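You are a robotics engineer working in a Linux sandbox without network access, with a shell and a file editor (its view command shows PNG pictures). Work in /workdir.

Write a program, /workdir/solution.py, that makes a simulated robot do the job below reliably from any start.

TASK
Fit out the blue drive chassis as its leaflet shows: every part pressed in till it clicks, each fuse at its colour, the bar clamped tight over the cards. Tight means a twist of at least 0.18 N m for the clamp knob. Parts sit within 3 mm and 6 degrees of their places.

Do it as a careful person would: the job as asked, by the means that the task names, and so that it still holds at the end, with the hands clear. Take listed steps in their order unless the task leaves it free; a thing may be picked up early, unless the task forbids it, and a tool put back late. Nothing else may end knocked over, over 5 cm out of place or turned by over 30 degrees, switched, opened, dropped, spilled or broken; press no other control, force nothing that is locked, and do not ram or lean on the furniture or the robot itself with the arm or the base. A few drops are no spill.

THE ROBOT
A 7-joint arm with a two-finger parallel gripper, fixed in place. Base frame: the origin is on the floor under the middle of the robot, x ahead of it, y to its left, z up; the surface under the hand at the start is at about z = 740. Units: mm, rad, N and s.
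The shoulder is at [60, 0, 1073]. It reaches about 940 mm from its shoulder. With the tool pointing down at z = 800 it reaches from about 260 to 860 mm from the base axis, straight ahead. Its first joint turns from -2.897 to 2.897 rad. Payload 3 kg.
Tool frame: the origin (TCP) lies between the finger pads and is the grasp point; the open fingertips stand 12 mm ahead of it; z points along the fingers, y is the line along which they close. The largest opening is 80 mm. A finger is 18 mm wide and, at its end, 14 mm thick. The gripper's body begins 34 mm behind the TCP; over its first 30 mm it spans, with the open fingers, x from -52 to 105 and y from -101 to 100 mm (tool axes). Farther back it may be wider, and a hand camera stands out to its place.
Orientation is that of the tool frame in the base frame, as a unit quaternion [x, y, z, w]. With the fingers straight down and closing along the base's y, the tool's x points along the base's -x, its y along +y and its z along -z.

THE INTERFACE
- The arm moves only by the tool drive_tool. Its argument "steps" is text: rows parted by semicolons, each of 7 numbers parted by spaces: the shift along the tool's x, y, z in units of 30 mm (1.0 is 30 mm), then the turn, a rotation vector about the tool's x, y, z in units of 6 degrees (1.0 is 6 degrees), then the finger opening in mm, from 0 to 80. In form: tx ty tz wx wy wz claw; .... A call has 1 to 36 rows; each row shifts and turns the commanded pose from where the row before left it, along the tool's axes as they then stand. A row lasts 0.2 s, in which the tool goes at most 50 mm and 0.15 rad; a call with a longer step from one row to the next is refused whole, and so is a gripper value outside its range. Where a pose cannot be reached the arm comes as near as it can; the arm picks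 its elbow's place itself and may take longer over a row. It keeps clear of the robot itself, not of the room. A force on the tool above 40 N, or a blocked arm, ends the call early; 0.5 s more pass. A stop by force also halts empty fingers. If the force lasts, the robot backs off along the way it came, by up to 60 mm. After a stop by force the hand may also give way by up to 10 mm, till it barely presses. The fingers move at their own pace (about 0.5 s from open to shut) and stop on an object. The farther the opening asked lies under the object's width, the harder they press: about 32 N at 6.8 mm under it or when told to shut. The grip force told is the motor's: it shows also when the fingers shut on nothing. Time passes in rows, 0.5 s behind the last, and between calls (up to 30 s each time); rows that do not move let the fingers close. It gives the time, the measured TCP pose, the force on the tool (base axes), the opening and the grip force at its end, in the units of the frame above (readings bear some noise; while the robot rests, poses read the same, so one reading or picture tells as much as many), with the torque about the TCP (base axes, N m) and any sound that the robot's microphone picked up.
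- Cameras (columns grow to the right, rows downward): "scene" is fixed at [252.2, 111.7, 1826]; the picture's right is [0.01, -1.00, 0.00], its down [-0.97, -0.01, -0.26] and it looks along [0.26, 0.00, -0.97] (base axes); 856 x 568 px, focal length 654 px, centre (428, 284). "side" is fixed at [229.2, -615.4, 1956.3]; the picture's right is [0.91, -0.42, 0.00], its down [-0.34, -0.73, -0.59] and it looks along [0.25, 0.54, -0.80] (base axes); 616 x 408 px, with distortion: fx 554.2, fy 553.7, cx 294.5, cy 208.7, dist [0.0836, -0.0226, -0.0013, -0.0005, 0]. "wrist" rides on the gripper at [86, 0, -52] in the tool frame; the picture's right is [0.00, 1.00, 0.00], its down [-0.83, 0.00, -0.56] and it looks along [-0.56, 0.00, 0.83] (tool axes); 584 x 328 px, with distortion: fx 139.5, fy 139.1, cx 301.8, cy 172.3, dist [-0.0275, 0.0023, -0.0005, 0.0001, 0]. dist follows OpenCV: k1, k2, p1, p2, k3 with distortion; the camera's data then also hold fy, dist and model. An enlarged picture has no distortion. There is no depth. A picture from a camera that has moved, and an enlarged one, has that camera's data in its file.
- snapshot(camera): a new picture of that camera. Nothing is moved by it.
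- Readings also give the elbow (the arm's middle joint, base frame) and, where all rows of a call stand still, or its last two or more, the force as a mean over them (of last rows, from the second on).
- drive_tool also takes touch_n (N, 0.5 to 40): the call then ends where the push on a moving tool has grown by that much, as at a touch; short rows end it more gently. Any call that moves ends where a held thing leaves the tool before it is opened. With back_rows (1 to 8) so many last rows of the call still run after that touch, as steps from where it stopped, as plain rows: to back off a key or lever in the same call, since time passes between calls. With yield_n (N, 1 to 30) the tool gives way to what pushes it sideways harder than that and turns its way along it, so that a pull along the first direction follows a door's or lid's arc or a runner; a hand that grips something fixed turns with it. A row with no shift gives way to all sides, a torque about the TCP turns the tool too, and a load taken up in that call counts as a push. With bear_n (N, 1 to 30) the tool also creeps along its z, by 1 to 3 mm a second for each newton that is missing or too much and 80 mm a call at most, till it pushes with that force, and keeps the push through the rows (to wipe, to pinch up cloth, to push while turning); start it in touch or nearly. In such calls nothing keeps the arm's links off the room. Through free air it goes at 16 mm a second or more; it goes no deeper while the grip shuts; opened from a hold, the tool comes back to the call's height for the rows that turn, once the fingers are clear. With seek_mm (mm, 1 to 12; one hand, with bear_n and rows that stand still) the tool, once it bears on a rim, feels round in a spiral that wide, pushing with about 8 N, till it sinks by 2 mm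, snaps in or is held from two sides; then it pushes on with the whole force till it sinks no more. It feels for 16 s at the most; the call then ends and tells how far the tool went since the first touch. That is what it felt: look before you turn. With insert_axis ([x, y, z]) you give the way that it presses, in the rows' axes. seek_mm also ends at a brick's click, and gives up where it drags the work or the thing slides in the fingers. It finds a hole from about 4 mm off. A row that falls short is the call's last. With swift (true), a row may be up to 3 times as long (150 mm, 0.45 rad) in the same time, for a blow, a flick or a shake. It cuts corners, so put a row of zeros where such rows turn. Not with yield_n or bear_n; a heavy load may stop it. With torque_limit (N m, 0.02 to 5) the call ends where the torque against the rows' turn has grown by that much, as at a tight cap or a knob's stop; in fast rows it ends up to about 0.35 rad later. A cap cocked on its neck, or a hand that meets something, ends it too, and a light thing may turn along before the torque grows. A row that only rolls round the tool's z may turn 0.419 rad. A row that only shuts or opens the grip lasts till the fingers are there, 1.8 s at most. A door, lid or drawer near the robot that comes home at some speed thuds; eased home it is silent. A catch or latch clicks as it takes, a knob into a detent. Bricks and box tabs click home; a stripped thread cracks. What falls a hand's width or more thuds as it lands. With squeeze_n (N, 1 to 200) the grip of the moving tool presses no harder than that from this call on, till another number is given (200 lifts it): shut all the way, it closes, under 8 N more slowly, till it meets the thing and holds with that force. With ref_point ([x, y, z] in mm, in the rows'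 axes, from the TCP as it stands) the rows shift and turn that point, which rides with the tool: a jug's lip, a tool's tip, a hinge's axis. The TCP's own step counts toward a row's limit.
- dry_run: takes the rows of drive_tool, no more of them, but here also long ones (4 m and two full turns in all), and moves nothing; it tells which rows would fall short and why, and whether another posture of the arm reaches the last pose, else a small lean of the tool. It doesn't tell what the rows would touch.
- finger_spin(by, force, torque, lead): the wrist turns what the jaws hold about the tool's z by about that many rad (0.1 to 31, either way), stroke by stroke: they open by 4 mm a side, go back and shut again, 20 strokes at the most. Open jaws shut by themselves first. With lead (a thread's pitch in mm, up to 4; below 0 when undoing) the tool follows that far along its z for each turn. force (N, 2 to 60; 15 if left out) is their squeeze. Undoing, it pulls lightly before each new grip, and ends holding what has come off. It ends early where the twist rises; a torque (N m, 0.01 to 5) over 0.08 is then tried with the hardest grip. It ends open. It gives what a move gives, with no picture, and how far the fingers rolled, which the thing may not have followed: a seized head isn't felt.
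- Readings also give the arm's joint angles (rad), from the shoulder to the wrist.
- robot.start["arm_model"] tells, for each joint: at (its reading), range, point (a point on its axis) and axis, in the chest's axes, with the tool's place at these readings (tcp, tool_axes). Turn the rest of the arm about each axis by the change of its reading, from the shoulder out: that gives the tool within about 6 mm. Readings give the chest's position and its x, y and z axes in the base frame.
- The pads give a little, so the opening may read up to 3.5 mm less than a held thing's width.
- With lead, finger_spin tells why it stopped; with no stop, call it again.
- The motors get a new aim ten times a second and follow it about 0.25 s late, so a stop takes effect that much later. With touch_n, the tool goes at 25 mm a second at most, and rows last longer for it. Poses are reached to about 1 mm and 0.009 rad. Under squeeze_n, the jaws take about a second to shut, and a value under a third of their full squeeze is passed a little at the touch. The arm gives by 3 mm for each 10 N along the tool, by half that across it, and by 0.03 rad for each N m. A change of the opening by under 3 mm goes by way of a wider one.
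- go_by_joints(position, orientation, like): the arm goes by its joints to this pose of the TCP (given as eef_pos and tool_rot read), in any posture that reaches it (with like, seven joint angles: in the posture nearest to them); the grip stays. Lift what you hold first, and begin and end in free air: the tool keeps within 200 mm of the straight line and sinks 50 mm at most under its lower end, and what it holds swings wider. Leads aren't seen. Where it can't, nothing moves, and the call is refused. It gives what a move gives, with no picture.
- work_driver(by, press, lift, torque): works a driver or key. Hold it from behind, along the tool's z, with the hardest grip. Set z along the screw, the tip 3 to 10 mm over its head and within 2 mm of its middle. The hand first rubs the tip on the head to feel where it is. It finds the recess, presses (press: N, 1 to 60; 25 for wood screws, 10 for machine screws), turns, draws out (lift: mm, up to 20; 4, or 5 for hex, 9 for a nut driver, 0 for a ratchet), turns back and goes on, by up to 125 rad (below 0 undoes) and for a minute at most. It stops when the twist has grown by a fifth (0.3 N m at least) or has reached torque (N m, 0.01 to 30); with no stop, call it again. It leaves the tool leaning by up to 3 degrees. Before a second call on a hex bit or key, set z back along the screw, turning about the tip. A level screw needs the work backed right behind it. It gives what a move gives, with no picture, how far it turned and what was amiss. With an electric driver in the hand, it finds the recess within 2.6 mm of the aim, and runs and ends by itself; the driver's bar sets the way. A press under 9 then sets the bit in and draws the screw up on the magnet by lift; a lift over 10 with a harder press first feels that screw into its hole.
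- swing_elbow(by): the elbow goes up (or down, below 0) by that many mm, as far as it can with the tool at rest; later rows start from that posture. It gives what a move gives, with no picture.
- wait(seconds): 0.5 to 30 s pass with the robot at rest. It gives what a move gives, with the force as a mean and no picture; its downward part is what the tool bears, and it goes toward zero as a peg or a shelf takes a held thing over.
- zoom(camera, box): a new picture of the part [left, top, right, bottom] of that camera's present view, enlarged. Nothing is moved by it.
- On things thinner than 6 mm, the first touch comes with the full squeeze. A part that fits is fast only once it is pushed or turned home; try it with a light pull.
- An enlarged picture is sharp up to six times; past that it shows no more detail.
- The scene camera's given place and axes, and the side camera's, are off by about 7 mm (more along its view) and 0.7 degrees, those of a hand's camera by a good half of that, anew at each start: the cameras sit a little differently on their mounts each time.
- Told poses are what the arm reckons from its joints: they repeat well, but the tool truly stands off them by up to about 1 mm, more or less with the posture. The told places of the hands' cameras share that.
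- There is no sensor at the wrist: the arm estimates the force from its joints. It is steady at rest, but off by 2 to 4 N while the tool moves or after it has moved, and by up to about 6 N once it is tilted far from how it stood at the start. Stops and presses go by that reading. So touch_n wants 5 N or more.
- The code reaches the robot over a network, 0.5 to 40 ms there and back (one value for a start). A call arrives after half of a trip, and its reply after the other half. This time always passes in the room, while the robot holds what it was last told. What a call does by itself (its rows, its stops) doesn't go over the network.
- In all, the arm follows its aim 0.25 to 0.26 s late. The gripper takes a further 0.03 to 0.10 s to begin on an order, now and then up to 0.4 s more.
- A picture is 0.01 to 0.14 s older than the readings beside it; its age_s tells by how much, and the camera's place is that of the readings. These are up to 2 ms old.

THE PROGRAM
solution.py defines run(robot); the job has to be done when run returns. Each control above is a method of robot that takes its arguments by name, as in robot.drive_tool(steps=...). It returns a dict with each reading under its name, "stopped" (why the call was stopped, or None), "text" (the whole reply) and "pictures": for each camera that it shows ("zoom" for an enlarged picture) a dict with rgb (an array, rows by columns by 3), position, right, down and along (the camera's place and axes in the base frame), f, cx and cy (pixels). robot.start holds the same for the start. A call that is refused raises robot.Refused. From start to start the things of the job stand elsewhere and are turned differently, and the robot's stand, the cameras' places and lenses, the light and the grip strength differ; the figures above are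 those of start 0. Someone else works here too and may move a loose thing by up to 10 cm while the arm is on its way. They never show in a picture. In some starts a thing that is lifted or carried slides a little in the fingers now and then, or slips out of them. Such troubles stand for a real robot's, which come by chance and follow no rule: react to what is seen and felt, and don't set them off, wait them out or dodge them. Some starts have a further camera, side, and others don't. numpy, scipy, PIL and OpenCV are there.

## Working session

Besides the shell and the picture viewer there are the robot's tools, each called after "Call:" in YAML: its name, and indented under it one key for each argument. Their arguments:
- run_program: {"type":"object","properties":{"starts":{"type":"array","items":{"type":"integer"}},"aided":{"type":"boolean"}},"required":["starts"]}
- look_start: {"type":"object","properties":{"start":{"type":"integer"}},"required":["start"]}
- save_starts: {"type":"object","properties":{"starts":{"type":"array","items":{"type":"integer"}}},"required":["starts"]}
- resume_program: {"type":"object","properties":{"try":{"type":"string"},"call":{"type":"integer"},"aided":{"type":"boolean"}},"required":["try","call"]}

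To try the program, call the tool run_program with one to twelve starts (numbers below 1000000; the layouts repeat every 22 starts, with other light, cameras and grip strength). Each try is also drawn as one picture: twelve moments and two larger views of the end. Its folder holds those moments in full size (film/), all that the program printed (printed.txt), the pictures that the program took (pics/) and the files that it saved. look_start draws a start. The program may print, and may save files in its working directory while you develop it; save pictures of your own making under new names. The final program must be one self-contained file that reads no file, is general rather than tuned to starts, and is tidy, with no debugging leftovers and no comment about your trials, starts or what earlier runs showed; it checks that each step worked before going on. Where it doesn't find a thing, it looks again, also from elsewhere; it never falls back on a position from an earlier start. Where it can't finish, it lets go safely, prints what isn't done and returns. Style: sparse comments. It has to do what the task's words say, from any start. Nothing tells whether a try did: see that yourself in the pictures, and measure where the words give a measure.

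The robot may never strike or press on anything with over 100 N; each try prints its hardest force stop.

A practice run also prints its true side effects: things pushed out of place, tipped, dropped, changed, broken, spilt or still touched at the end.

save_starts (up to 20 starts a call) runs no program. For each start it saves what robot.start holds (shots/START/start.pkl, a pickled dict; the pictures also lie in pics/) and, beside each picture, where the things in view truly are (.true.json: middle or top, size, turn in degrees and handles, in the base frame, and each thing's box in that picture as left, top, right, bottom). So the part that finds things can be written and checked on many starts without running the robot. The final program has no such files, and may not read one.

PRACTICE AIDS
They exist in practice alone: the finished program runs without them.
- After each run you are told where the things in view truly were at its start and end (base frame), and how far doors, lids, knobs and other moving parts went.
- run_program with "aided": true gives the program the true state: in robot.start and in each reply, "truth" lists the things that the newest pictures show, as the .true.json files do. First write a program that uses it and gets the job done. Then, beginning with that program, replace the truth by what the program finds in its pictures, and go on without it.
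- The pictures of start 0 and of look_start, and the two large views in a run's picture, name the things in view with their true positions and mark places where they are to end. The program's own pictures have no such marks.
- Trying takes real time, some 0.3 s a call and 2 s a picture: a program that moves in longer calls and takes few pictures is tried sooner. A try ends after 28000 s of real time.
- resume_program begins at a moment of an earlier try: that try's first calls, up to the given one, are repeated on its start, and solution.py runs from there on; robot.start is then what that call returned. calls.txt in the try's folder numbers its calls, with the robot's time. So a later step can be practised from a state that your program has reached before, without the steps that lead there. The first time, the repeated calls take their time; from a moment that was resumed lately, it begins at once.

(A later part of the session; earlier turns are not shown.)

```bash
cd /workdir; cat src/30_vision.py src/35_parts.py
```

```text
# ---------------------------------------------------------------- pictures

HUES = {"green": (127, 24, .2), "yellow": (47, 9, .45), "orange": (23, 7, .5), "red": (3, 10, .4), "blue": (220, 18, .35)}


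class Picture:
    """One picture, with its camera's pose (x right, y down, z along the view)."""

    def __init__(self, data):
        self.rgb = np.ascontiguousarray(data["rgb"])
        self.size = np.array(self.rgb.shape[1::-1])
        self.f = data["f"]
        self.centre = np.array([data["cx"], data["cy"]]) - .5
        self.bend = data["dist"][:2] if data.get("dist") is not None else (0, 0)
        axes = np.column_stack([data["right"], data["down"], data["along"]])
        self.told = pose(Rotation.from_matrix(axes).as_matrix(), data["position"])
        self.T = self.told
        self.hand, self.masks = [], {}

    @property
    def eye(self):
        return self.T[:3, 3]

    def pixels(self, local):
        flat = local[..., :2] / np.maximum(local[..., 2:], 1e-3)
        if self.bend[0]:
            r2 = np.minimum((flat ** 2).sum(-1, keepdims=True), 9)
            flat = flat * (1 + self.bend[0] * r2 + self.bend[1] * r2 ** 2)
        return flat * self.f + self.centre

    def project(self, points):
        return self.pixels((points - self.eye) @ self.T[:3, :3])

    def rays(self, pixels):
        return np.dstack([(pixels - self.centre) / self.f, np.ones(pixels.shape[:2])]) @ self.T[:3, :3].T

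    def inside(self, pixels, border=0):
        return ((pixels >= border) & (pixels <= self.size - 1 - border)).all(-1)

    def scale(self, point):
        """Pixels per mm at the point."""
        return self.f / max((point - self.eye) @ self.T[:3, 2], 1.)

    def shows(self, point, radius):
        return self.inside(self.project(point), radius * self.scale(point))

    def read(self, image, points):
        return sample(image, self.project(points))

    @cached_property
    def smooth(self):
        return cv2.GaussianBlur(np.sqrt(self.rgb.astype(np.float32) + 8), (0, 0), .9)

    @cached_property
    def tones(self):
        """Hue, saturation and brightness, with the table as the measure of grey."""
        rgb = cv2.GaussianBlur(self.rgb.astype(np.float32) + 1, (0, 0), .7)
        some, cast = rgb[::4, ::4].reshape(-1, 3), np.ones(3)
        for limit in (.3, .15, .08):
            paleness = np.ptp(some / cast, axis=1) / some.max(1) + (some.mean(1) < 50)
            grey = some[paleness <= max(limit, np.percentile(paleness, 3))]
            cast = np.median(grey / grey.mean(1, keepdims=True), 0)
        white = (cast * np.percentile(grey.mean(1), 60)).astype(np.float32)
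        return cv2.split(cv2.cvtColor(rgb / white, cv2.COLOR_RGB2HSV))

    def mask(self, *colours):
        """How surely (0 to 1) each pixel has one of the colours."""
        hue, saturation, value = self.tones
        for colour in set(colours) - set(self.masks):
            if colour == "dark":
                sure = np.minimum((.66 - value) / .2, (.3 - saturation) / .1)
            else:
                middle, width, least = HUES[colour]
                off = abs((hue - middle + 180) % 360 - 180)
                sure = np.minimum(np.minimum(2.5 - 2 * off / width, 2 * saturation / least - 1.3), value / .1 - 1.2)
            self.masks[colour] = np.clip(sure, 0, 1)
        return np.max([self.masks[colour] for colour in colours], 0)

    def edge_profiles(self, pixels, normals, reach):
        """Edge strength across each expected edge, in half pixels from -reach to reach."""
        steps = np.arange(-reach - 1, reach + 1.01, .5)
        line = pixels[:, None] + normals[:, None] * steps[:, None]
        along = normals[:, None, ::-1] * (1, -1)
        tone = sum(sample(self.smooth, line + k * along) for k in (-3, -1.5, 0, 1.5, 3)) / 5
        return steps[1:-1], norm(tone[:, 2:] - tone[:, :-2], axis=2)

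    def nearest_edges(self, pixels, normals, reach):
        steps, strength = self.edge_profiles(pixels, normals, reach)
        inner = strength[:, 1:-1]
        peaks = (inner >= strength[:, 2:]) & (inner > strength[:, :-2])
        merit = np.sqrt(inner) * peaks * np.exp(-.5 * (steps[1:-1] / (.7 * reach)) ** 2)
        i, j = np.arange(len(pixels)), merit.argmax(1) + 1
        a, b, c = strength[i, j - 1], strength[i, j], strength[i, j + 1]
        found = merit.max(1) > 0
        offset = steps[j] + found * .25 * (a - c) / np.minimum(a - 2 * b + c, -1e-6)
        return offset, b * found


def sample(image, pixels):
    pixels = np.asarray(pixels, np.float32)
    table = pixels.reshape(-1, pixels.shape[-2], 2)
    values = cv2.remap(image, table, None, cv2.INTER_LINEAR, borderMode=cv2.BORDER_REPLICATE)
    return values.reshape(pixels.shape[:-1] + image.shape[2:])


def grid(x0, x1, y0, y1, step, level=0.):
    xs, ys = np.meshgrid(np.arange(x0, x1, step), np.arange(y0, y1, step), indexing="ij")
    return np.stack([xs, ys, np.full(xs.shape, level)], -1).astype(np.float32)


def visible_edges(shape, T, picture, others=()):
    """The shape's edge points in view, with their pixels and their normals in the picture."""
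    camera = inv(T) @ picture.T
    eye = camera[:3, 3]
    points, along = shape.edges_from(eye)
    local = (points - eye) @ camera[:3, :3]
    keep = np.flatnonzero(picture.inside(picture.pixels(local), 4) & (local[:, 2] > 10))
    keep = keep[first_hit(shape.solids, eye, points[keep] - eye, .5) > 1]
    keep = keep[first_hit([*others, *picture.hand], picture.eye, apply(T, points[keep]) - picture.eye) > 1]
    pixels = picture.pixels(local[keep])
    tangent = unit(picture.pixels(local[keep] + .1 * along[keep] @ camera[:3, :3]) - pixels)
    return points[keep], pixels, tangent[:, ::-1] * (-1, 1)


def edge_equations(shape, T, picture, reach, others=()):
    """How far each edge lies off, and how that changes with the shape's and the camera's pose."""
    points, pixels, normals = visible_edges(shape, T, picture, others)
    if len(points) < 3:
        return np.zeros(0), np.zeros((0, 12))
    camera = inv(T) @ picture.T
    local = (points - camera[:3, 3]) @ camera[:3, :3]
    span = reach * picture.f / np.median(local[:, 2])
    offset, strength = picture.nearest_edges(pixels, normals, max(2, round(span)))
    slope = np.column_stack([normals, -(normals * local[:, :2]).sum(1) / local[:, 2]])
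    slope *= picture.f / local[:, 2:]
    own = slope @ camera[:3, :3].T
    rates = np.hstack([own, np.cross(points, own), -slope, -np.cross(local, slope)])
    found, noise = strength > .12, max(.5, span / 4)
    return offset[found] / noise, rates[found] / noise


def robust_step(offsets, rates, drift, spread, tolerance=1.):
    """The change that fits the edges best, given how far from the prior the pose already is."""
    step, prior = np.zeros(len(drift)), 1 / np.asarray(spread) ** 2
    for scale in np.r_[np.geomspace(tolerance, 1, 4), 1, 1, 1, 1]:
        weight = .1 / (1 + ((offsets - rates @ step) / scale) ** 2) ** 1.5
        normal = rates.T @ (rates * weight[:, None]) + np.diag(prior)
        step = np.linalg.solve(normal, rates.T @ (weight * offsets) - prior * drift)
    return step


def fit(shape, T, pictures, spread, reaches=(2.5, 1.5, 1, .7), others=()):
    """Refines a pose on the edges in the pictures; spread is its doubt in mm and rad, in its own axes.

    Several pictures may each be off by a little. Returns the pose, and the pose as each one shows it.
    """
    first, count = T, len(pictures)
    play, doubt = np.zeros((count, 3)), np.r_[spread, np.full(3 * count, .6 if count > 1 else .01)]
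    for reach in reaches:
        offsets, rates = [], []
        for i, picture in enumerate(pictures):
            offset, rate = edge_equations(shape, T @ shift(*play[i]), picture, reach, others)
            offsets.append(offset)
            rates.append(np.hstack([rate[:, :6], np.kron(np.eye(count)[i], rate[:, :3])]))
        drift = np.r_[untwist(inv(first) @ T), play.ravel()]
        step = robust_step(np.concatenate(offsets), np.concatenate(rates), drift, doubt)
        T, play = T @ twist(step[:6]), play + step[6:].reshape(-1, 3)
    return T, [T @ shift(*own) for own in play]


def support(shape, T, picture, others=(), within=.4):
    """For each edge point in view, how well (0 to 1) the picture bears it out."""
    points, pixels, normals = visible_edges(shape, T, picture, others)
    if len(points) < 3:
        return np.zeros(0)
    slack = max(.8, within * picture.scale(apply(T, points.mean(0))))
    offset, strength = picture.nearest_edges(pixels, normals, round(2.5 * slack))
    return np.exp(-.5 * (offset / slack) ** 2) * np.clip(strength / .2 - .4, 0, 1)


def agreement(shape, poses, pictures, others=()):
    marks = np.concatenate([support(shape, T, picture, others) for T, picture in zip(poses, pictures)])
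    return marks.sum() / (len(marks) + 15)


def slide_onto(shape, T, picture, reach, others=()):
    """Shifts a pose on the level, by up to reach, to where its edges fit best."""
    points, pixels, normals = visible_edges(shape, T, picture, others)
    if len(points) < 3:
        return T
    points = apply(T, points)
    scale = picture.scale(points.mean(0))
    steps, strength = picture.edge_profiles(pixels, normals, round(1.5 * reach * scale))
    strength = ndimage.gaussian_filter1d(np.minimum(strength, .8), max(.7 * scale, 1), axis=1)
    rates = np.array([((picture.project(points + axis) - pixels) * normals).sum(1) for axis in (X, Y)])
    moves = grid(-reach, reach + .1, -reach, reach + .1, max(.5, reach / 15)).reshape(-1, 3)
    index = np.clip(((moves[:, :2] @ rates - steps[0]) * 2).round().astype(int), 0, len(steps) - 1)
    return shift(*moves[strength[np.arange(len(points)), index].sum(1).argmax()]) @ T


def best_match(features, template, points, yaws):
    """Slides a template, turned to each yaw, over features that were read at a grid of points."""
    best, step = (-np.inf, None), points[1, 0, 0] - points[0, 0, 0]
    for yaw in yaws:
        patch = template(yaw, step).astype(np.float32)
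        half = len(patch) // 2
        padded = cv2.copyMakeBorder(features, half, half, half, half, cv2.BORDER_CONSTANT)
        _, score, _, (j, i) = cv2.minMaxLoc(cv2.matchTemplate(padded, patch, cv2.TM_CCORR))
        if score > best[0]:
            best = (score, shift(*points[i, j]) @ turn(Z, yaw))
    return best


def chassis_template(yaw, step):
    half = step * int(190 / step)
    x, y, _ = np.moveaxis(grid(-half, half + .1, -half, half + .1, step) @ turn(Z, yaw)[:3, :3], -1, 0)
    rim = np.maximum(abs(x) - 98, abs(y) - 150)
    labels = (abs(x + 22) < 10) & (abs(y - 98) < 40)
    fittings = (abs(x - CAGE_X) < 45) & (abs(y) < 78) | (abs(x - ROW_X) < 17) | labels
    green = 1. * ((rim < -8) & ~fittings) - ((rim > 4) & (rim < 25))
    blue = 1.5 * (abs(rim) < 8) - .3 * (rim < -15)
    return np.dstack([green, blue, 6. * labels]) * step ** 2


def spot_chassis(picture, points, yaws):
    """The chassis by its colours: a blue rim round a green board with warm labels."""
    colours = picture.read(picture.rgb, points) * picture.inside(picture.project(points))[..., None]
    r, g, b = np.moveaxis(colours.astype(np.float32), -1, 0)
    total = r + g + b + 30
    features = [8 * (g - np.maximum(r, b)) / total, 8 * (b - np.maximum(r, g)) / total, 4 * (r - b) / total - .5]
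    return best_match(np.clip(np.dstack(features), 0, 1), chassis_template, points, yaws)


def finger_offset(picture, opening):
    """How far to the tool's side the fingers appear, by their mirror symmetry."""
    face = grid(opening / 2 + 3, opening / 2 + 17, -6, 9, .25, 9)[..., (2, 0, 1)]

    def likeness(aside):
        left, right = (picture.read(picture.smooth, apply(picture.tool @ shift(y=aside), face * (1, way, 1)))
                       for way in (1, -1))
        return (np.diff(left, axis=0) * np.diff(right, axis=0)).sum()

    return max(np.arange(-2.5, 2.5, .05), key=likeness)


def calibrate(pictures, frame, lens, pivot, pinned=False):
    """Fits the chassis frame and the hand camera's mounting error to pictures of the chassis.

    Each picture's pose has to be right within a few mm; all are then set from the result.
    If pinned, the pivot (a point in the camera's frame) keeps its column in the picture.
    """
    first, hub = frame, shift(*pivot)
    spread = np.r_[30, 30, 10, .001, .001, .1, .01 if pinned else 4, 4, 5, .008, .008, .008]
    for reach in (2, 1.5, 1, .7, .7):
        offsets, rates = [], []
        for picture in pictures:
            offset, rate = edge_equations(CHASSIS, np.eye(4), picture, reach)
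            reckoned = inv(frame) @ picture.told @ lens
            offsets.append(offset + rate[:, 6:] @ untwist(inv(reckoned) @ picture.T))
            rates.append(np.hstack([rate[:, :9], rate[:, 9:] - np.cross(pivot, rate[:, 6:9])]))
        drift = np.r_[untwist(inv(first) @ frame), untwist(inv(hub) @ lens @ hub)]
        drift[3:5] = swing(frame[2, :3], Z)[:2]
        drift[6] *= not pinned
        step = robust_step(np.concatenate(offsets), np.concatenate(rates), drift, spread, 20 if reach == 2 else 1)
        frame, lens = frame @ twist(step[:6]), lens @ hub @ twist(step[6:]) @ inv(hub)
        for picture in pictures:
            picture.T = inv(frame) @ picture.told @ lens
    return frame, lens


# ---------------------------------------------------------------- kinds of parts

def upright_on(up):
    """The rotation that brings a direction of a part to the top."""
    up = unit(np.array(up, float))
    return spin(swing(up, Z)) if up[2] > -.999 else turn(X, 180)


@dataclass(eq=False)
class Kind:
    """Size is that of the body, which the fingers may hold; sink is how deep it enters a holder.

    Set down upright on the level, it rights itself from a lean of up to steady degrees.
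    """
    name: str
    shape: Shape
    colours: tuple
    size: tuple
    sink: float = 0.
    marks: tuple = ()
    steady: float = 0.
    blades: bool = False
    round: bool = False
    symmetric: bool = True

    @cached_property
    def middle(self):
        return np.array([0, 0, -self.size[2] / 2])

    @cached_property
    def skin(self):
        return np.concatenate([solid.skin(5) for solid in self.shape.solids])

    @cached_property
    def outline(self):
        """A few samples of the coloured edges, for the coarse search."""
        points, along, first, second, _ = self.shape.samples
        bare = (points[:, 2] < -self.size[2] - .1) & self.blades
        keep = np.flatnonzero((first != second).any(1) & ~bare)
        keep = keep[np.linspace(0, len(keep) - 1, 72).astype(int)]
        return points[keep] - self.middle, along[keep], first[keep], second[keep]

    @cached_property
    def attitudes(self):
        """Ways to stand, lie or lean on the level, with the body's middle over the origin."""
        angles = np.radians(np.arange(0, 181, 15))
        ups = [(np.sin(a), 0, np.cos(a)) for a in angles]
        if not self.round:
            ups += [(0, np.sin(a), np.cos(a)) for a in angles[1:-1]] + list(product((1,), (-1, 1), (-1, 1)))
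            ups += [(np.cos(a), np.sin(a), 0) for a in angles[1:-1] if abs(np.cos(a)) > .1]
        if not self.symmetric:
            ups += [(-x, -y, z) for x, y, z in ups if np.hypot(x, y) > .1]
        poses = []
        for up in ups:
            T = upright_on(up) @ shift(*-self.middle)
            T = shift(z=-apply(T, self.shape.corners)[:, 2].min()) @ T
            period = 360 if abs(up[2]) < .999 or not self.symmetric else 36 if self.round else 180
            poses += [turn(Z, yaw) @ T for yaw in range(0, period, 10)]
        return np.array(poses)

    @cached_property
    def lookalikes(self):
        """The turns about the body's middle that leave its outline much the same."""
        turns = [np.eye(4), turn(X, 180)] + ([] if self.symmetric else [turn(Z, 180), turn(Y, 180)])
        if np.ptp(self.size) < 3:
            turns = [a @ b for a in turns + [turn(axis, way) for axis in (X, Y) for way in (90, -90)]
                     for b in (np.eye(4), turn(Z, 90))]
        return [shift(*self.middle) @ T @ shift(*-self.middle) for T in turns]

    @cached_property
    def faces(self):
        """Points on the body's faces, their normals, and whether they lie on print or holes."""
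        half, points, normals = np.array(self.size) / 2, [], []
        for axis, side in product(range(3), (-1, 1)):
            spans = [[side * h] if i == axis else np.linspace(2 - h, h - 2, int(h * 1.3)) for i, h in enumerate(half)]
            face = np.array(list(product(*spans))) + self.middle
            points.append(face)
            normals.append(np.tile(side * np.eye(3)[axis], (len(face), 1)))
        points, normals = np.concatenate(points), np.concatenate(normals)
        flush = abs(self.shape.solids[0].outside(points - 1.5 * normals) + 1.5) < .6
        points, normals = points[flush], normals[flush]
        marked = np.zeros(len(points), bool)
        for centre, size in self.marks:
            marked |= (abs(points - centre) <= np.array(size) / 2).all(1)
        return points, normals, marked


FUSES = [Kind(f"{colour} fuse", fuse_shape(), (colour,), (28.8, 8.9, 21.5), 10, [((0, 0, 0), (9, 5, 1))], blades=True)
         for colour in ("yellow", "green", "orange")]
RELAY = Kind("relay", relay_shape(), ("dark",), (27.8, 27.8, 26), 9.5,
             [((x, 0, 0), (4.6, 18, 1)) for x in (-3.7, 3.7)], steady=12, blades=True)
BLOCK = Kind("terminal block", block_shape(), ("green",), (30.9, 13, 18.8), 9.2,
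             [((x, 0, z), size) for x in (-11.4, -3.8, 3.8, 11.4) for z, size in ((0, (5, 5, 1)), (-8.9, (4.5, 14, 6.2)))],
             steady=5)
KNOB = Kind("knob", knob_shape(), ("dark",), (27.6, 27.6, 12), 13, [((0, 0, 0), (5.5, 5.5, 1))], steady=15, round=True)
BAR = Kind("bar", bar_shape(), (), (248, 20, 8), 24, steady=10)
MAIN_CARD = Kind("main card", card_shape(False), ("red", "green"), (40, 11.8, 18.3), 42, symmetric=False)
AXIS_CARD = Kind("axis card", card_shape(True), ("blue", "green"), (40, 11.8, 18.3), 42, symmetric=False)
CARDS, SMALL_PARTS = [MAIN_CARD, AXIS_CARD], [*FUSES, RELAY, BLOCK, KNOB]

SEATS = [(kind, shift(CAGE_X, y, 99)) for kind, y in zip([MAIN_CARD] + 4 * [AXIS_CARD], CARD_YS)]
SEATS += [(kind, shift(ROW_X, y, 45.4)) for kind, y in zip(FUSES, FUSE_YS)]
SEATS += [(RELAY, shift(ROW_X, y, 49)) for y in RELAY_YS] + [(BLOCK, shift(ROW_X, y, 42)) for y in BLOCK_YS]
SEATS += [(BAR, shift(CAGE_X, 0, 108.4) @ turn(Z, 90))] + [(KNOB, shift(CAGE_X, y, 125.3)) for y in POST_YS]


@dataclass(eq=False)
class Part:
    """A part at pose T; while it is held, grasp is the tool's pose in its frame."""
    kind: Kind
    T: np.ndarray
    merit: float = 0.
    fitted: bool = False
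    doubted: bool = False
    grasp: np.ndarray = None

    @property
    def middle(self):
        return apply(self.T, self.kind.middle)

    @property
    def levels(self):
        return apply(self.T, self.kind.shape.corners)[:, 2]

    @property
    def solids(self):
        return self.kind.shape.placed(self.T)


def sits_in(kind, T, seat, proud=10.):
    """Whether a part at this pose is in the seat, standing no prouder than that."""
    x, y, z = (T - seat)[:3, 3]
    along = T[:3, 0] @ seat[:3, 0]
    aligned = kind.round or (abs(along) if kind.symmetric else along) > .99
    return aligned and np.hypot(x, y) < 2.5 and -2.5 < z < proud and lean(T) < (1 if kind is BAR else 6)
```

```bash
cd /workdir; cat src/40_finding.py src/45_ground.py
```

```text
# ---------------------------------------------------------------- finding things

FAR = 2000.


def disc(radius):
    return cv2.getStructuringElement(cv2.MORPH_ELLIPSE, (2 * int(round(radius)) + 1,) * 2)


def edge_map(pictures, points):
    """Edges that the pictures agree on at a level grid of points, as doubled directions."""
    total, count = 0, 0
    for picture in pictures:
        tone = picture.read(picture.smooth, points)
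        dx, dy = (cv2.Sobel(tone, cv2.CV_32F, *order) / 8 for order in ((0, 1), (1, 0)))
        doubled = np.dstack([(dx * dx - dy * dy).sum(2), 2 * (dx * dy).sum(2)])
        seen = picture.inside(picture.project(points), 3)[..., None]
        total, count = total + seen * doubled / (norm(doubled, axis=2, keepdims=True) + .03), count + seen
    return (total / (count + .5)).astype(np.float32)


def spot_flat(shape, level, pictures, points, yaws):
    """The place of a flat thing, by the edges of its top."""
    spots, along, first, second, _ = shape.samples
    on_top = spots[:, 2] > spots[:, 2].max() - .5

    def template(yaw, step):
        half = int(norm(spots, axis=1).max() / step) + 4
        patch = np.zeros((2 * half + 1, 2 * half + 1, 2), np.float32)
        i, j, _ = (apply(turn(Z, yaw), spots[on_top]) / step + half).round().astype(int).T
        x, y, _ = apply(turn(Z, yaw), along[on_top]).T
        np.add.at(patch, (i, j), -np.column_stack([x * x - y * y, 2 * x * y]))
        return cv2.GaussianBlur(patch, (0, 0), 1)

    edges = edge_map(pictures, points * (1, 1, 0) + level * Z)
    edges[CHASSIS.solids[2].outside(points * (1, 1, 0)) < 6] = 0
    _, T = best_match(edges, template, points * (1, 1, 0), yaws)
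    return shift(z=level - spots[:, 2].max()) @ T


def clue_maps(kind, point, picture, others):
    """Round a point of a picture: how well each pixel suits an outline, an inner edge or the inside."""
    half = int(norm(kind.shape.corners - kind.middle, axis=1).max()) + 28
    scale, centre = picture.scale(point), picture.project(point)
    pixels = (centre + scale * grid(-half, half + 1, -half, half + 1, 1)[..., :2]).astype(np.float32)
    blur = max(.45 * scale, .1)
    tone = sample(cv2.GaussianBlur(picture.smooth, (0, 0), blur), pixels)
    colour = cv2.morphologyEx(sample(cv2.GaussianBlur(picture.mask(*kind.colours), (0, 0), blur), pixels), cv2.MORPH_CLOSE, disc(3))
    rays = picture.rays(pixels)
    depth = first_hit([*others, *picture.hand], picture.eye, rays.reshape(-1, 3)).reshape(pixels.shape[:2])
    hidden = (depth < picture.f / scale - 6) | ~picture.inside(pixels)
    slopes = [cv2.Sobel(tone, cv2.CV_32F, *order) / 8 for order in ((0, 1), (1, 0))]
    rims, inner = [], []
    for x, y in ring(0, 0, 1, 16):
        edge = norm(x * slopes[0] + y * slopes[1], axis=2)
        edge = cv2.GaussianBlur(edge / (edge + .2), (0, 0), 1)
        inside, outside = (ndimage.shift(colour, (way * x, way * y), order=1, mode="nearest") for way in (2, -2))
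        rims.append(.7 * edge + .6 * inside - .4 * outside)
        inner.append(.4 * edge + .6 * colour)
    maps = np.array(rims + inner + [.6 * colour])
    maps[:, hidden] = .35
    return maps, centre, scale


def rough_poses(kind, point, pictures, others, floors):
    """The poses near a point that suit the pictures best: some upright, some lying, some leaning."""
    attitudes = kind.attitudes
    spots, along, first, second = (np.einsum("nij,pj->npi", attitudes[:, :3, :3], v) for v in kind.outline)
    heights = apply(attitudes, kind.middle)[:, 2]
    views = []
    for picture in pictures:
        maps, centre, scale = clue_maps(kind, point, picture, others)
        sight, size = unit(picture.eye - point), maps.shape[1]
        flat = np.array([picture.project(point + axis) - centre for axis in (X, Y, Z)]) / scale
        a, b = first @ sight, second @ sight
        normal = (along @ flat)[..., ::-1] * (1, -1)
        normal *= np.sign((normal * ((first + second) @ flat)).sum(-1, keepdims=True))
        layer = (np.arctan2(normal[..., 1], normal[..., 0]) * 8 / np.pi).round().astype(int) % 16
        layer = np.where(a * b < 0, layer, np.where(a > 0, layer + 16, 32))
        weight = np.where(a * b < 0, 1, .35).astype(np.float32)
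        cells = ((picture.project(point + spots) - centre) / scale).round().astype(int) + size // 2
        views.append((maps.ravel(), (layer * size + cells[..., 0]) * size + cells[..., 1], weight / weight.sum(1)[:, None], flat, size))

    def rate(which, places):
        total = 0
        for maps, index, weight, flat, size in views:
            moves = np.clip(((places - point) @ flat).round().astype(int), -25, 25) @ (size, 1)
            total += np.einsum("nmp,np->nm", maps.take(index[which, None] + moves[..., None], mode="clip"), weight[which])
        return total / len(views)

    around = grid(-12, 13, -12, 13, 3).reshape(-1, 3) + point * (1, 1, 0)
    around = np.concatenate([around + floor * Z for floor in floors])
    upright, level = attitudes[:, 2, 2] > .999, abs(attitudes[:, 2, :3]).max(1) > .999
    poses = []
    for group, count in ((upright, 3), (level & ~upright, 6), (~level, 10)):
        which = np.flatnonzero(group)
        places = around + heights[which, None, None] * Z
        for step, kept in ((2, 200), (1.5, 100), (1, 50), (0, 50)):
            scores = np.concatenate([rate(which[i:i + 20], places[i:i + 20]) for i in range(0, len(which), 20)])
            best = np.argsort(-scores.max(1))[:kept]
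            which, found = which[best], places[best, scores[best].argmax(1)]
            places = found[:, None] + step * np.array(list(product((-1, 0, 1), repeat=3)))
        for i, place in zip(which, found):
            T = shift(*place - heights[i] * Z) @ attitudes[i]
            if len(poses) < count and not any(alike(kind, T, other) for other in poses):
                poses.append(T)
    return poses


def alike(kind, A, B):
    """Whether the body fills much the same space in both poses."""
    half = np.array(kind.size) / 2
    corners = apply(inv(A) @ B, kind.shape.solids[0].corners) - kind.middle
    return (abs(corners) - half).max() < 2.6


def paintwork(kind, poses, pictures, others):
    """Above zero where print and holes show as expected, below it where the faces look wrong."""
    total, count = 0, 20
    for T, picture in zip(poses, pictures):
        points, normals, marked = kind.faces
        points, blockers = apply(T, points), [*others, *picture.hand, *kind.shape.placed(T)[1:]]
        seen = (unit(picture.eye - points) @ T[:3, :3] * normals).sum(1) > .35
        seen &= picture.inside(picture.project(points))
        seen[seen] = first_hit(blockers, picture.eye, points[seen] - picture.eye) > 1
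        for normal in np.unique(normals[seen], axis=0):
            face = seen & (normals @ normal > 0)
            value = picture.read(picture.tones[2], points[face])
            foreign = np.clip(abs(np.log(value / np.median(value))) / .3 - .5, 0, 1)
            if kind.colours:
                missing = 1 - picture.read(picture.mask(*kind.colours), points[face])
                foreign = np.maximum(foreign, missing * (.4 if "dark" in kind.colours else 1))
            total += np.where(marked[face], 2 * (foreign - .25), -foreign).sum()
            count += face.sum()
    return total / count


def refine(kind, T, pictures, others, spread=(2, 2, 2, .12, .12, .12), reaches=(2.5, 1.8, 1.2, .8, .7)):
    """The part fitted from a near pose. Its merit is about 0.8 if it is right, and under 0.4 if not."""
    T, poses = fit(kind.shape, T, pictures, spread, reaches, others)
    return Part(kind, T, agreement(kind.shape, poses, pictures, others) + paintwork(kind, poses, pictures, others))


def locate(kind, point, pictures, others, floors=(0,)):
    """The best pose for a part of this kind near the point, and its lead over the lookalikes."""
    def rank(part):
        misfit = abs(apply(part.T, kind.shape.corners)[:, 2].min() - np.array(floors)).min()
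        return part.merit + .04 * (abs(part.T[2, :3]).max() > .997) - .03 * np.clip(misfit - 1.5, 0, 4)

    best = max((refine(kind, T, pictures, others) for T in rough_poses(kind, point, pictures, others, floors)), key=rank)
    flips = [refine(kind, best.T @ turned, pictures, others, reaches=(1.5, 1, .7)) for turned in kind.lookalikes]
    flips.sort(key=rank, reverse=True)
    return flips[0], rank(flips[0]) - rank(flips[1])


def close_merit(kind, T, picture, others=()):
    """How well one close picture bears a pose out. The edges across it count most, as they tell the height."""
    across = abs(visible_edges(kind.shape, T, picture, others)[2][:, 1]) > .7
    if len(across) < 3:
        return 0.
    merit = .4 * paintwork(kind, [T], [picture], others) if kind in SMALL_PARTS else 0
    for which, within, weight in ((across, .5, .7), (~across, .9, .3)):
        merit += weight * support(kind.shape, T, picture, others, within)[which].sum() / (which.sum() + 4)
    return merit


def held_pose(kind, grasp, picture):
    """A held part's merit and pose: as the grasp has it, unless the picture clearly shows otherwise."""
    closing, upward = abs(grasp[:3, 1]), (picture.tool @ inv(grasp))[2, :3] ** 2
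    spread = np.r_[.35 + .1 * closing + upward * (1 - closing), .008 + .03 * closing]
    down, crosswise = unit(picture.tool[2, :3] * (-1, 0, -1)), unit(np.cross(apply(inv(picture.tool), picture.eye), Y))

    def trial(slide, angle, doubt):
        start = picture.tool @ shift(*slide) @ turn(Y, angle) @ inv(grasp)
        T, _ = fit(kind.shape, start, [picture], spread, (2, 1.2, .8, .6))
        return close_merit(kind, T, picture) - doubt, T

    best = trial(0 * Z, 0, 0)
    slides = [(mm * down, 0, .04 + .006 * mm) for mm in (2, 4, 6, 8, 10, 13)]
    others = [(mm * crosswise, angle, .12 + .01 * abs(mm) + .1 * bool(angle) + .002 * abs(angle))
              for mm, angle in product((-5, -2.5, 0, 2.5, 5), range(-28, 29, 7))]
    for slide, angle, doubt in slides + others:
        if best[0] + doubt < .85:
            best = max(best, trial(slide, angle, doubt), key=lambda found: found[0])
    return best


def depth_image(picture, solids):
    """For each pixel, the distance along the view to the nearest solid."""
    pixels = grid(.5, picture.size[0], .5, picture.size[1], 2)[..., :2].swapaxes(0, 1)
    rays = picture.rays(pixels)
    depth = np.minimum(first_hit([*solids, *picture.hand], picture.eye, rays.reshape(-1, 3)), FAR)
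    return cv2.resize(depth.reshape(pixels.shape[:2]).astype(np.float32), picture.size, interpolation=cv2.INTER_NEAREST)


def hull(pictures, images, depths, points):
    """At each point, the mean of the images over the pictures that see it, and how many do."""
    total, count = 0, 0
    for picture, image, depth in zip(pictures, images, depths):
        pixels = picture.project(points)
        seen = picture.inside(pixels, 2) & ((points - picture.eye) @ picture.T[:3, 2] < sample(depth, pixels) + 2)
        total, count = total + seen * sample(image, pixels), count + seen
    return total / np.maximum(count, 1), count


def unexplained(colour, picture, depth):
    """The colour's mask, weakened where the chassis itself or what is fitted there accounts for it."""
    rays = picture.rays(np.dstack(np.meshgrid(*map(np.arange, picture.size))))
    x, y, z = np.moveaxis(picture.eye + depth[..., None] * rays, -1, 0)
    chassis = (np.maximum(abs(x) - 97, abs(y) - 148.3) < 5 * (colour == "blue")) & (depth < FAR)
    board = chassis & (abs(z - BOARD_TOP) < 1.5)
    own = {kind.colours[0]: (abs(x + 24) < 14) & (abs(y - label) < 14) for kind, label in zip(FUSES, FUSE_YS)}
    own["green"] |= ~board & ((y < -38) | (z > SOCKET_TOP + 2))
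    weight = np.where(chassis & own.get(colour, ~board), .5, 1).astype(np.float32)
    if colour == "green" and board.any():
        value = picture.tones[2]
        weight[chassis] *= np.clip(2.5 * value[chassis] / np.median(value[board]) - 2.8, .2, 1)
    return weight * picture.mask(colour)


def blobs(colour, pictures, depths, area, levels):
    """Part-sized patches of a colour that the pictures agree on, as (strength, point), the best first."""
    images = []
    for picture, depth in zip(pictures, depths):
        mask = unexplained(colour, picture, depth)
        closed = cv2.morphologyEx(mask, cv2.MORPH_CLOSE, disc(3 * picture.f / picture.eye[2]))
        lettering = np.clip(closed - mask - .4, 0, 1) * (picture.tones[2] > .8) * (colour == "dark")
        images.append(closed + 2 * cv2.GaussianBlur(lettering, (0, 0), 2))
    layers = []
    for level in levels:
        mean, count = hull(pictures, images, depths, area + level * Z)
        layers.append(cv2.GaussianBlur((mean ** 2 * np.minimum(count, 2) / 2).astype(np.float32), (0, 0), 1.7))
    layers = np.array(layers)
    flat = ndimage.gaussian_filter(layers.max(0) + layers.mean(0), 1) / 2
    strength, found = flat - 1.2 * ndimage.gaussian_filter(flat, 9), []
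    while strength.max() > .04:
        i, j = np.unravel_index(strength.argmax(), strength.shape)
        found.append((strength[i, j], area[i, j] + Z * np.average(levels, weights=layers[:, i, j] ** 2)))
        strength[norm(area - area[i, j], axis=2) < 17] = 0
    return found


def clutter_map(pictures, solids, earlier):
    """Heights of what is neither bare table nor one of the solids; the earlier ones where it is not shown."""
    area = grid(*np.column_stack([Ground.CORNER, Ground.CORNER + Ground.SIZE]).ravel() + 1.5, 4)
    shaded = Ground(solids).under(area, 12) > 12
    shaded = cv2.dilate(shaded.astype(np.uint8), disc(3)) > 0
    vivid, odd, depths = [], [], []
    for picture in pictures:
        _, saturation, value = picture.tones
        for images, foreign in ((vivid, (saturation > .35) & (value > .3)), (odd, (saturation > .13) | (value < .4))):
            images.append(cv2.dilate(cv2.morphologyEx(foreign.astype(np.float32), cv2.MORPH_OPEN, disc(1)), disc(1)))
        explained = cv2.erode(depth_image(picture, solids), disc(4 * picture.f / picture.eye[2]))
        depths.append(np.where(explained < FAR, 0, FAR).astype(np.float32))
    heights = np.zeros(area.shape[:2], np.float32)
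    for level in range(2, 50, 5):
        (sure, count), (likely, _) = (hull(pictures, images, depths, area + level * Z) for images in (vivid, odd))
        heights[(np.where(shaded, sure, likely) > .8) & (count > 1)] = level + 4
    shown = sum(picture.inside(picture.project(area)) for picture in pictures)
    heights = np.where(shown < 2, np.minimum(earlier[::4, ::4], 55), heights)
    return cv2.resize(heights, Ground.SIZE[::-1], interpolation=cv2.INTER_NEAREST)


# ---------------------------------------------------------------- free room

class Ground:
    """A height map of what stands on the table, one cell to the mm, with widened copies."""
    CORNER, SIZE = np.array([-520, -720]), (960, 1360)
    MARGINS = (0, 1, 2, 3, 5, 8, 12)

    def __init__(self, solids, clutter=None):
        self.height = np.zeros(self.SIZE, np.float32) if clutter is None else clutter.copy()
        for solid in solids:
            self.raise_to(solid)

    def raise_to(self, solid):
        low = np.maximum(np.floor(solid.corners.min(0)[:2] - self.CORNER), 0).astype(int)
        high = np.minimum(np.ceil(solid.corners.max(0)[:2] - self.CORNER) + 1, self.SIZE).astype(int)
        if (high <= low).any():
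            return
        x, y = np.ogrid[low[0]:high[0], low[1]:high[1]]
        top, bottom = np.inf, -np.inf
        for (nx, ny, nz), offset in zip(solid.normals, solid.offsets):
            level = (offset + .01 - nx * (x + self.CORNER[0]) - ny * (y + self.CORNER[1])) / (nz or 1e-9)
            top, bottom = (np.minimum(top, level), bottom) if nz >= 0 else (top, np.maximum(bottom, level))
        window = self.height[low[0]:high[0], low[1]:high[1]]
        np.maximum(window, np.where(top >= bottom, top, 0), out=window, casting="unsafe")

    @cached_property
    def widened(self):
        maps, current = {0: self.height}, self.height
        for radius in range(1, self.MARGINS[-1] + 1):
            form = cv2.MORPH_RECT if radius % 5 in (2, 4) else cv2.MORPH_CROSS
            current = cv2.dilate(current, cv2.getStructuringElement(form, (3, 3)))
            if radius in self.MARGINS:
                maps[radius] = current
        return maps

    def cells(self, points):
        index = np.clip((points[..., :2] - self.CORNER + .5).astype(int), 0, np.subtract(self.SIZE, 1))
        return index[..., 0] * self.SIZE[1] + index[..., 1]

    def under(self, points, margin=0):
        return (self.widened[margin] if margin else self.height).take(self.cells(points))

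    def room(self, points, headroom):
        """For each set of points, the widest margin that it keeps; -1 where it touches."""
        cells, levels = self.cells(points), points[..., 2]
        room, clear = np.full(len(points), -1), np.arange(len(points))
        for margin in self.MARGINS:
            gaps = levels[clear] - self.widened[margin].take(cells[clear])
            clear = clear[gaps.min(-1) >= headroom(margin)]
            room[clear] = margin
        return room

    def finger_room(self, tools, opening):
        return self.room(apply(tools, finger_skin(round(opening))), lambda margin: .6)

    def palm_room(self, tools):
        return self.room(apply(tools, PALM_SKIN), lambda margin: margin)

    def hand_room(self, tools, opening, load=None):
        points = np.vstack([PALM_SKIN, finger_skin(round(opening))] + ([] if load is None else [load]))
        return self.room(apply(tools, points), lambda margin: margin)

    def misses_ball(self, centre, radius):
        points = grid(-radius, radius, -radius, radius, 8).reshape(-1, 3) + centre
        spare = radius ** 2 - ((points - centre) ** 2).sum(1)
        return (self.under(points, 5) < centre[2] - np.sqrt(np.maximum(spare, 0)))[spare > 0].all()


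@lru_cache(None)
def finger_skin(opening):
    solids = finger_shape(opening).solids
    return np.concatenate([solid.skin(step) for solid, step in zip(solids, (4.5, 9) * 2)])


PALM_SKIN = np.concatenate([solid.skin(16) for solid in PALM.solids])
PALM_SKIN = PALM_SKIN[(np.array([solid.outside(PALM_SKIN) for solid in PALM.solids]) > -1).all(0)]
```

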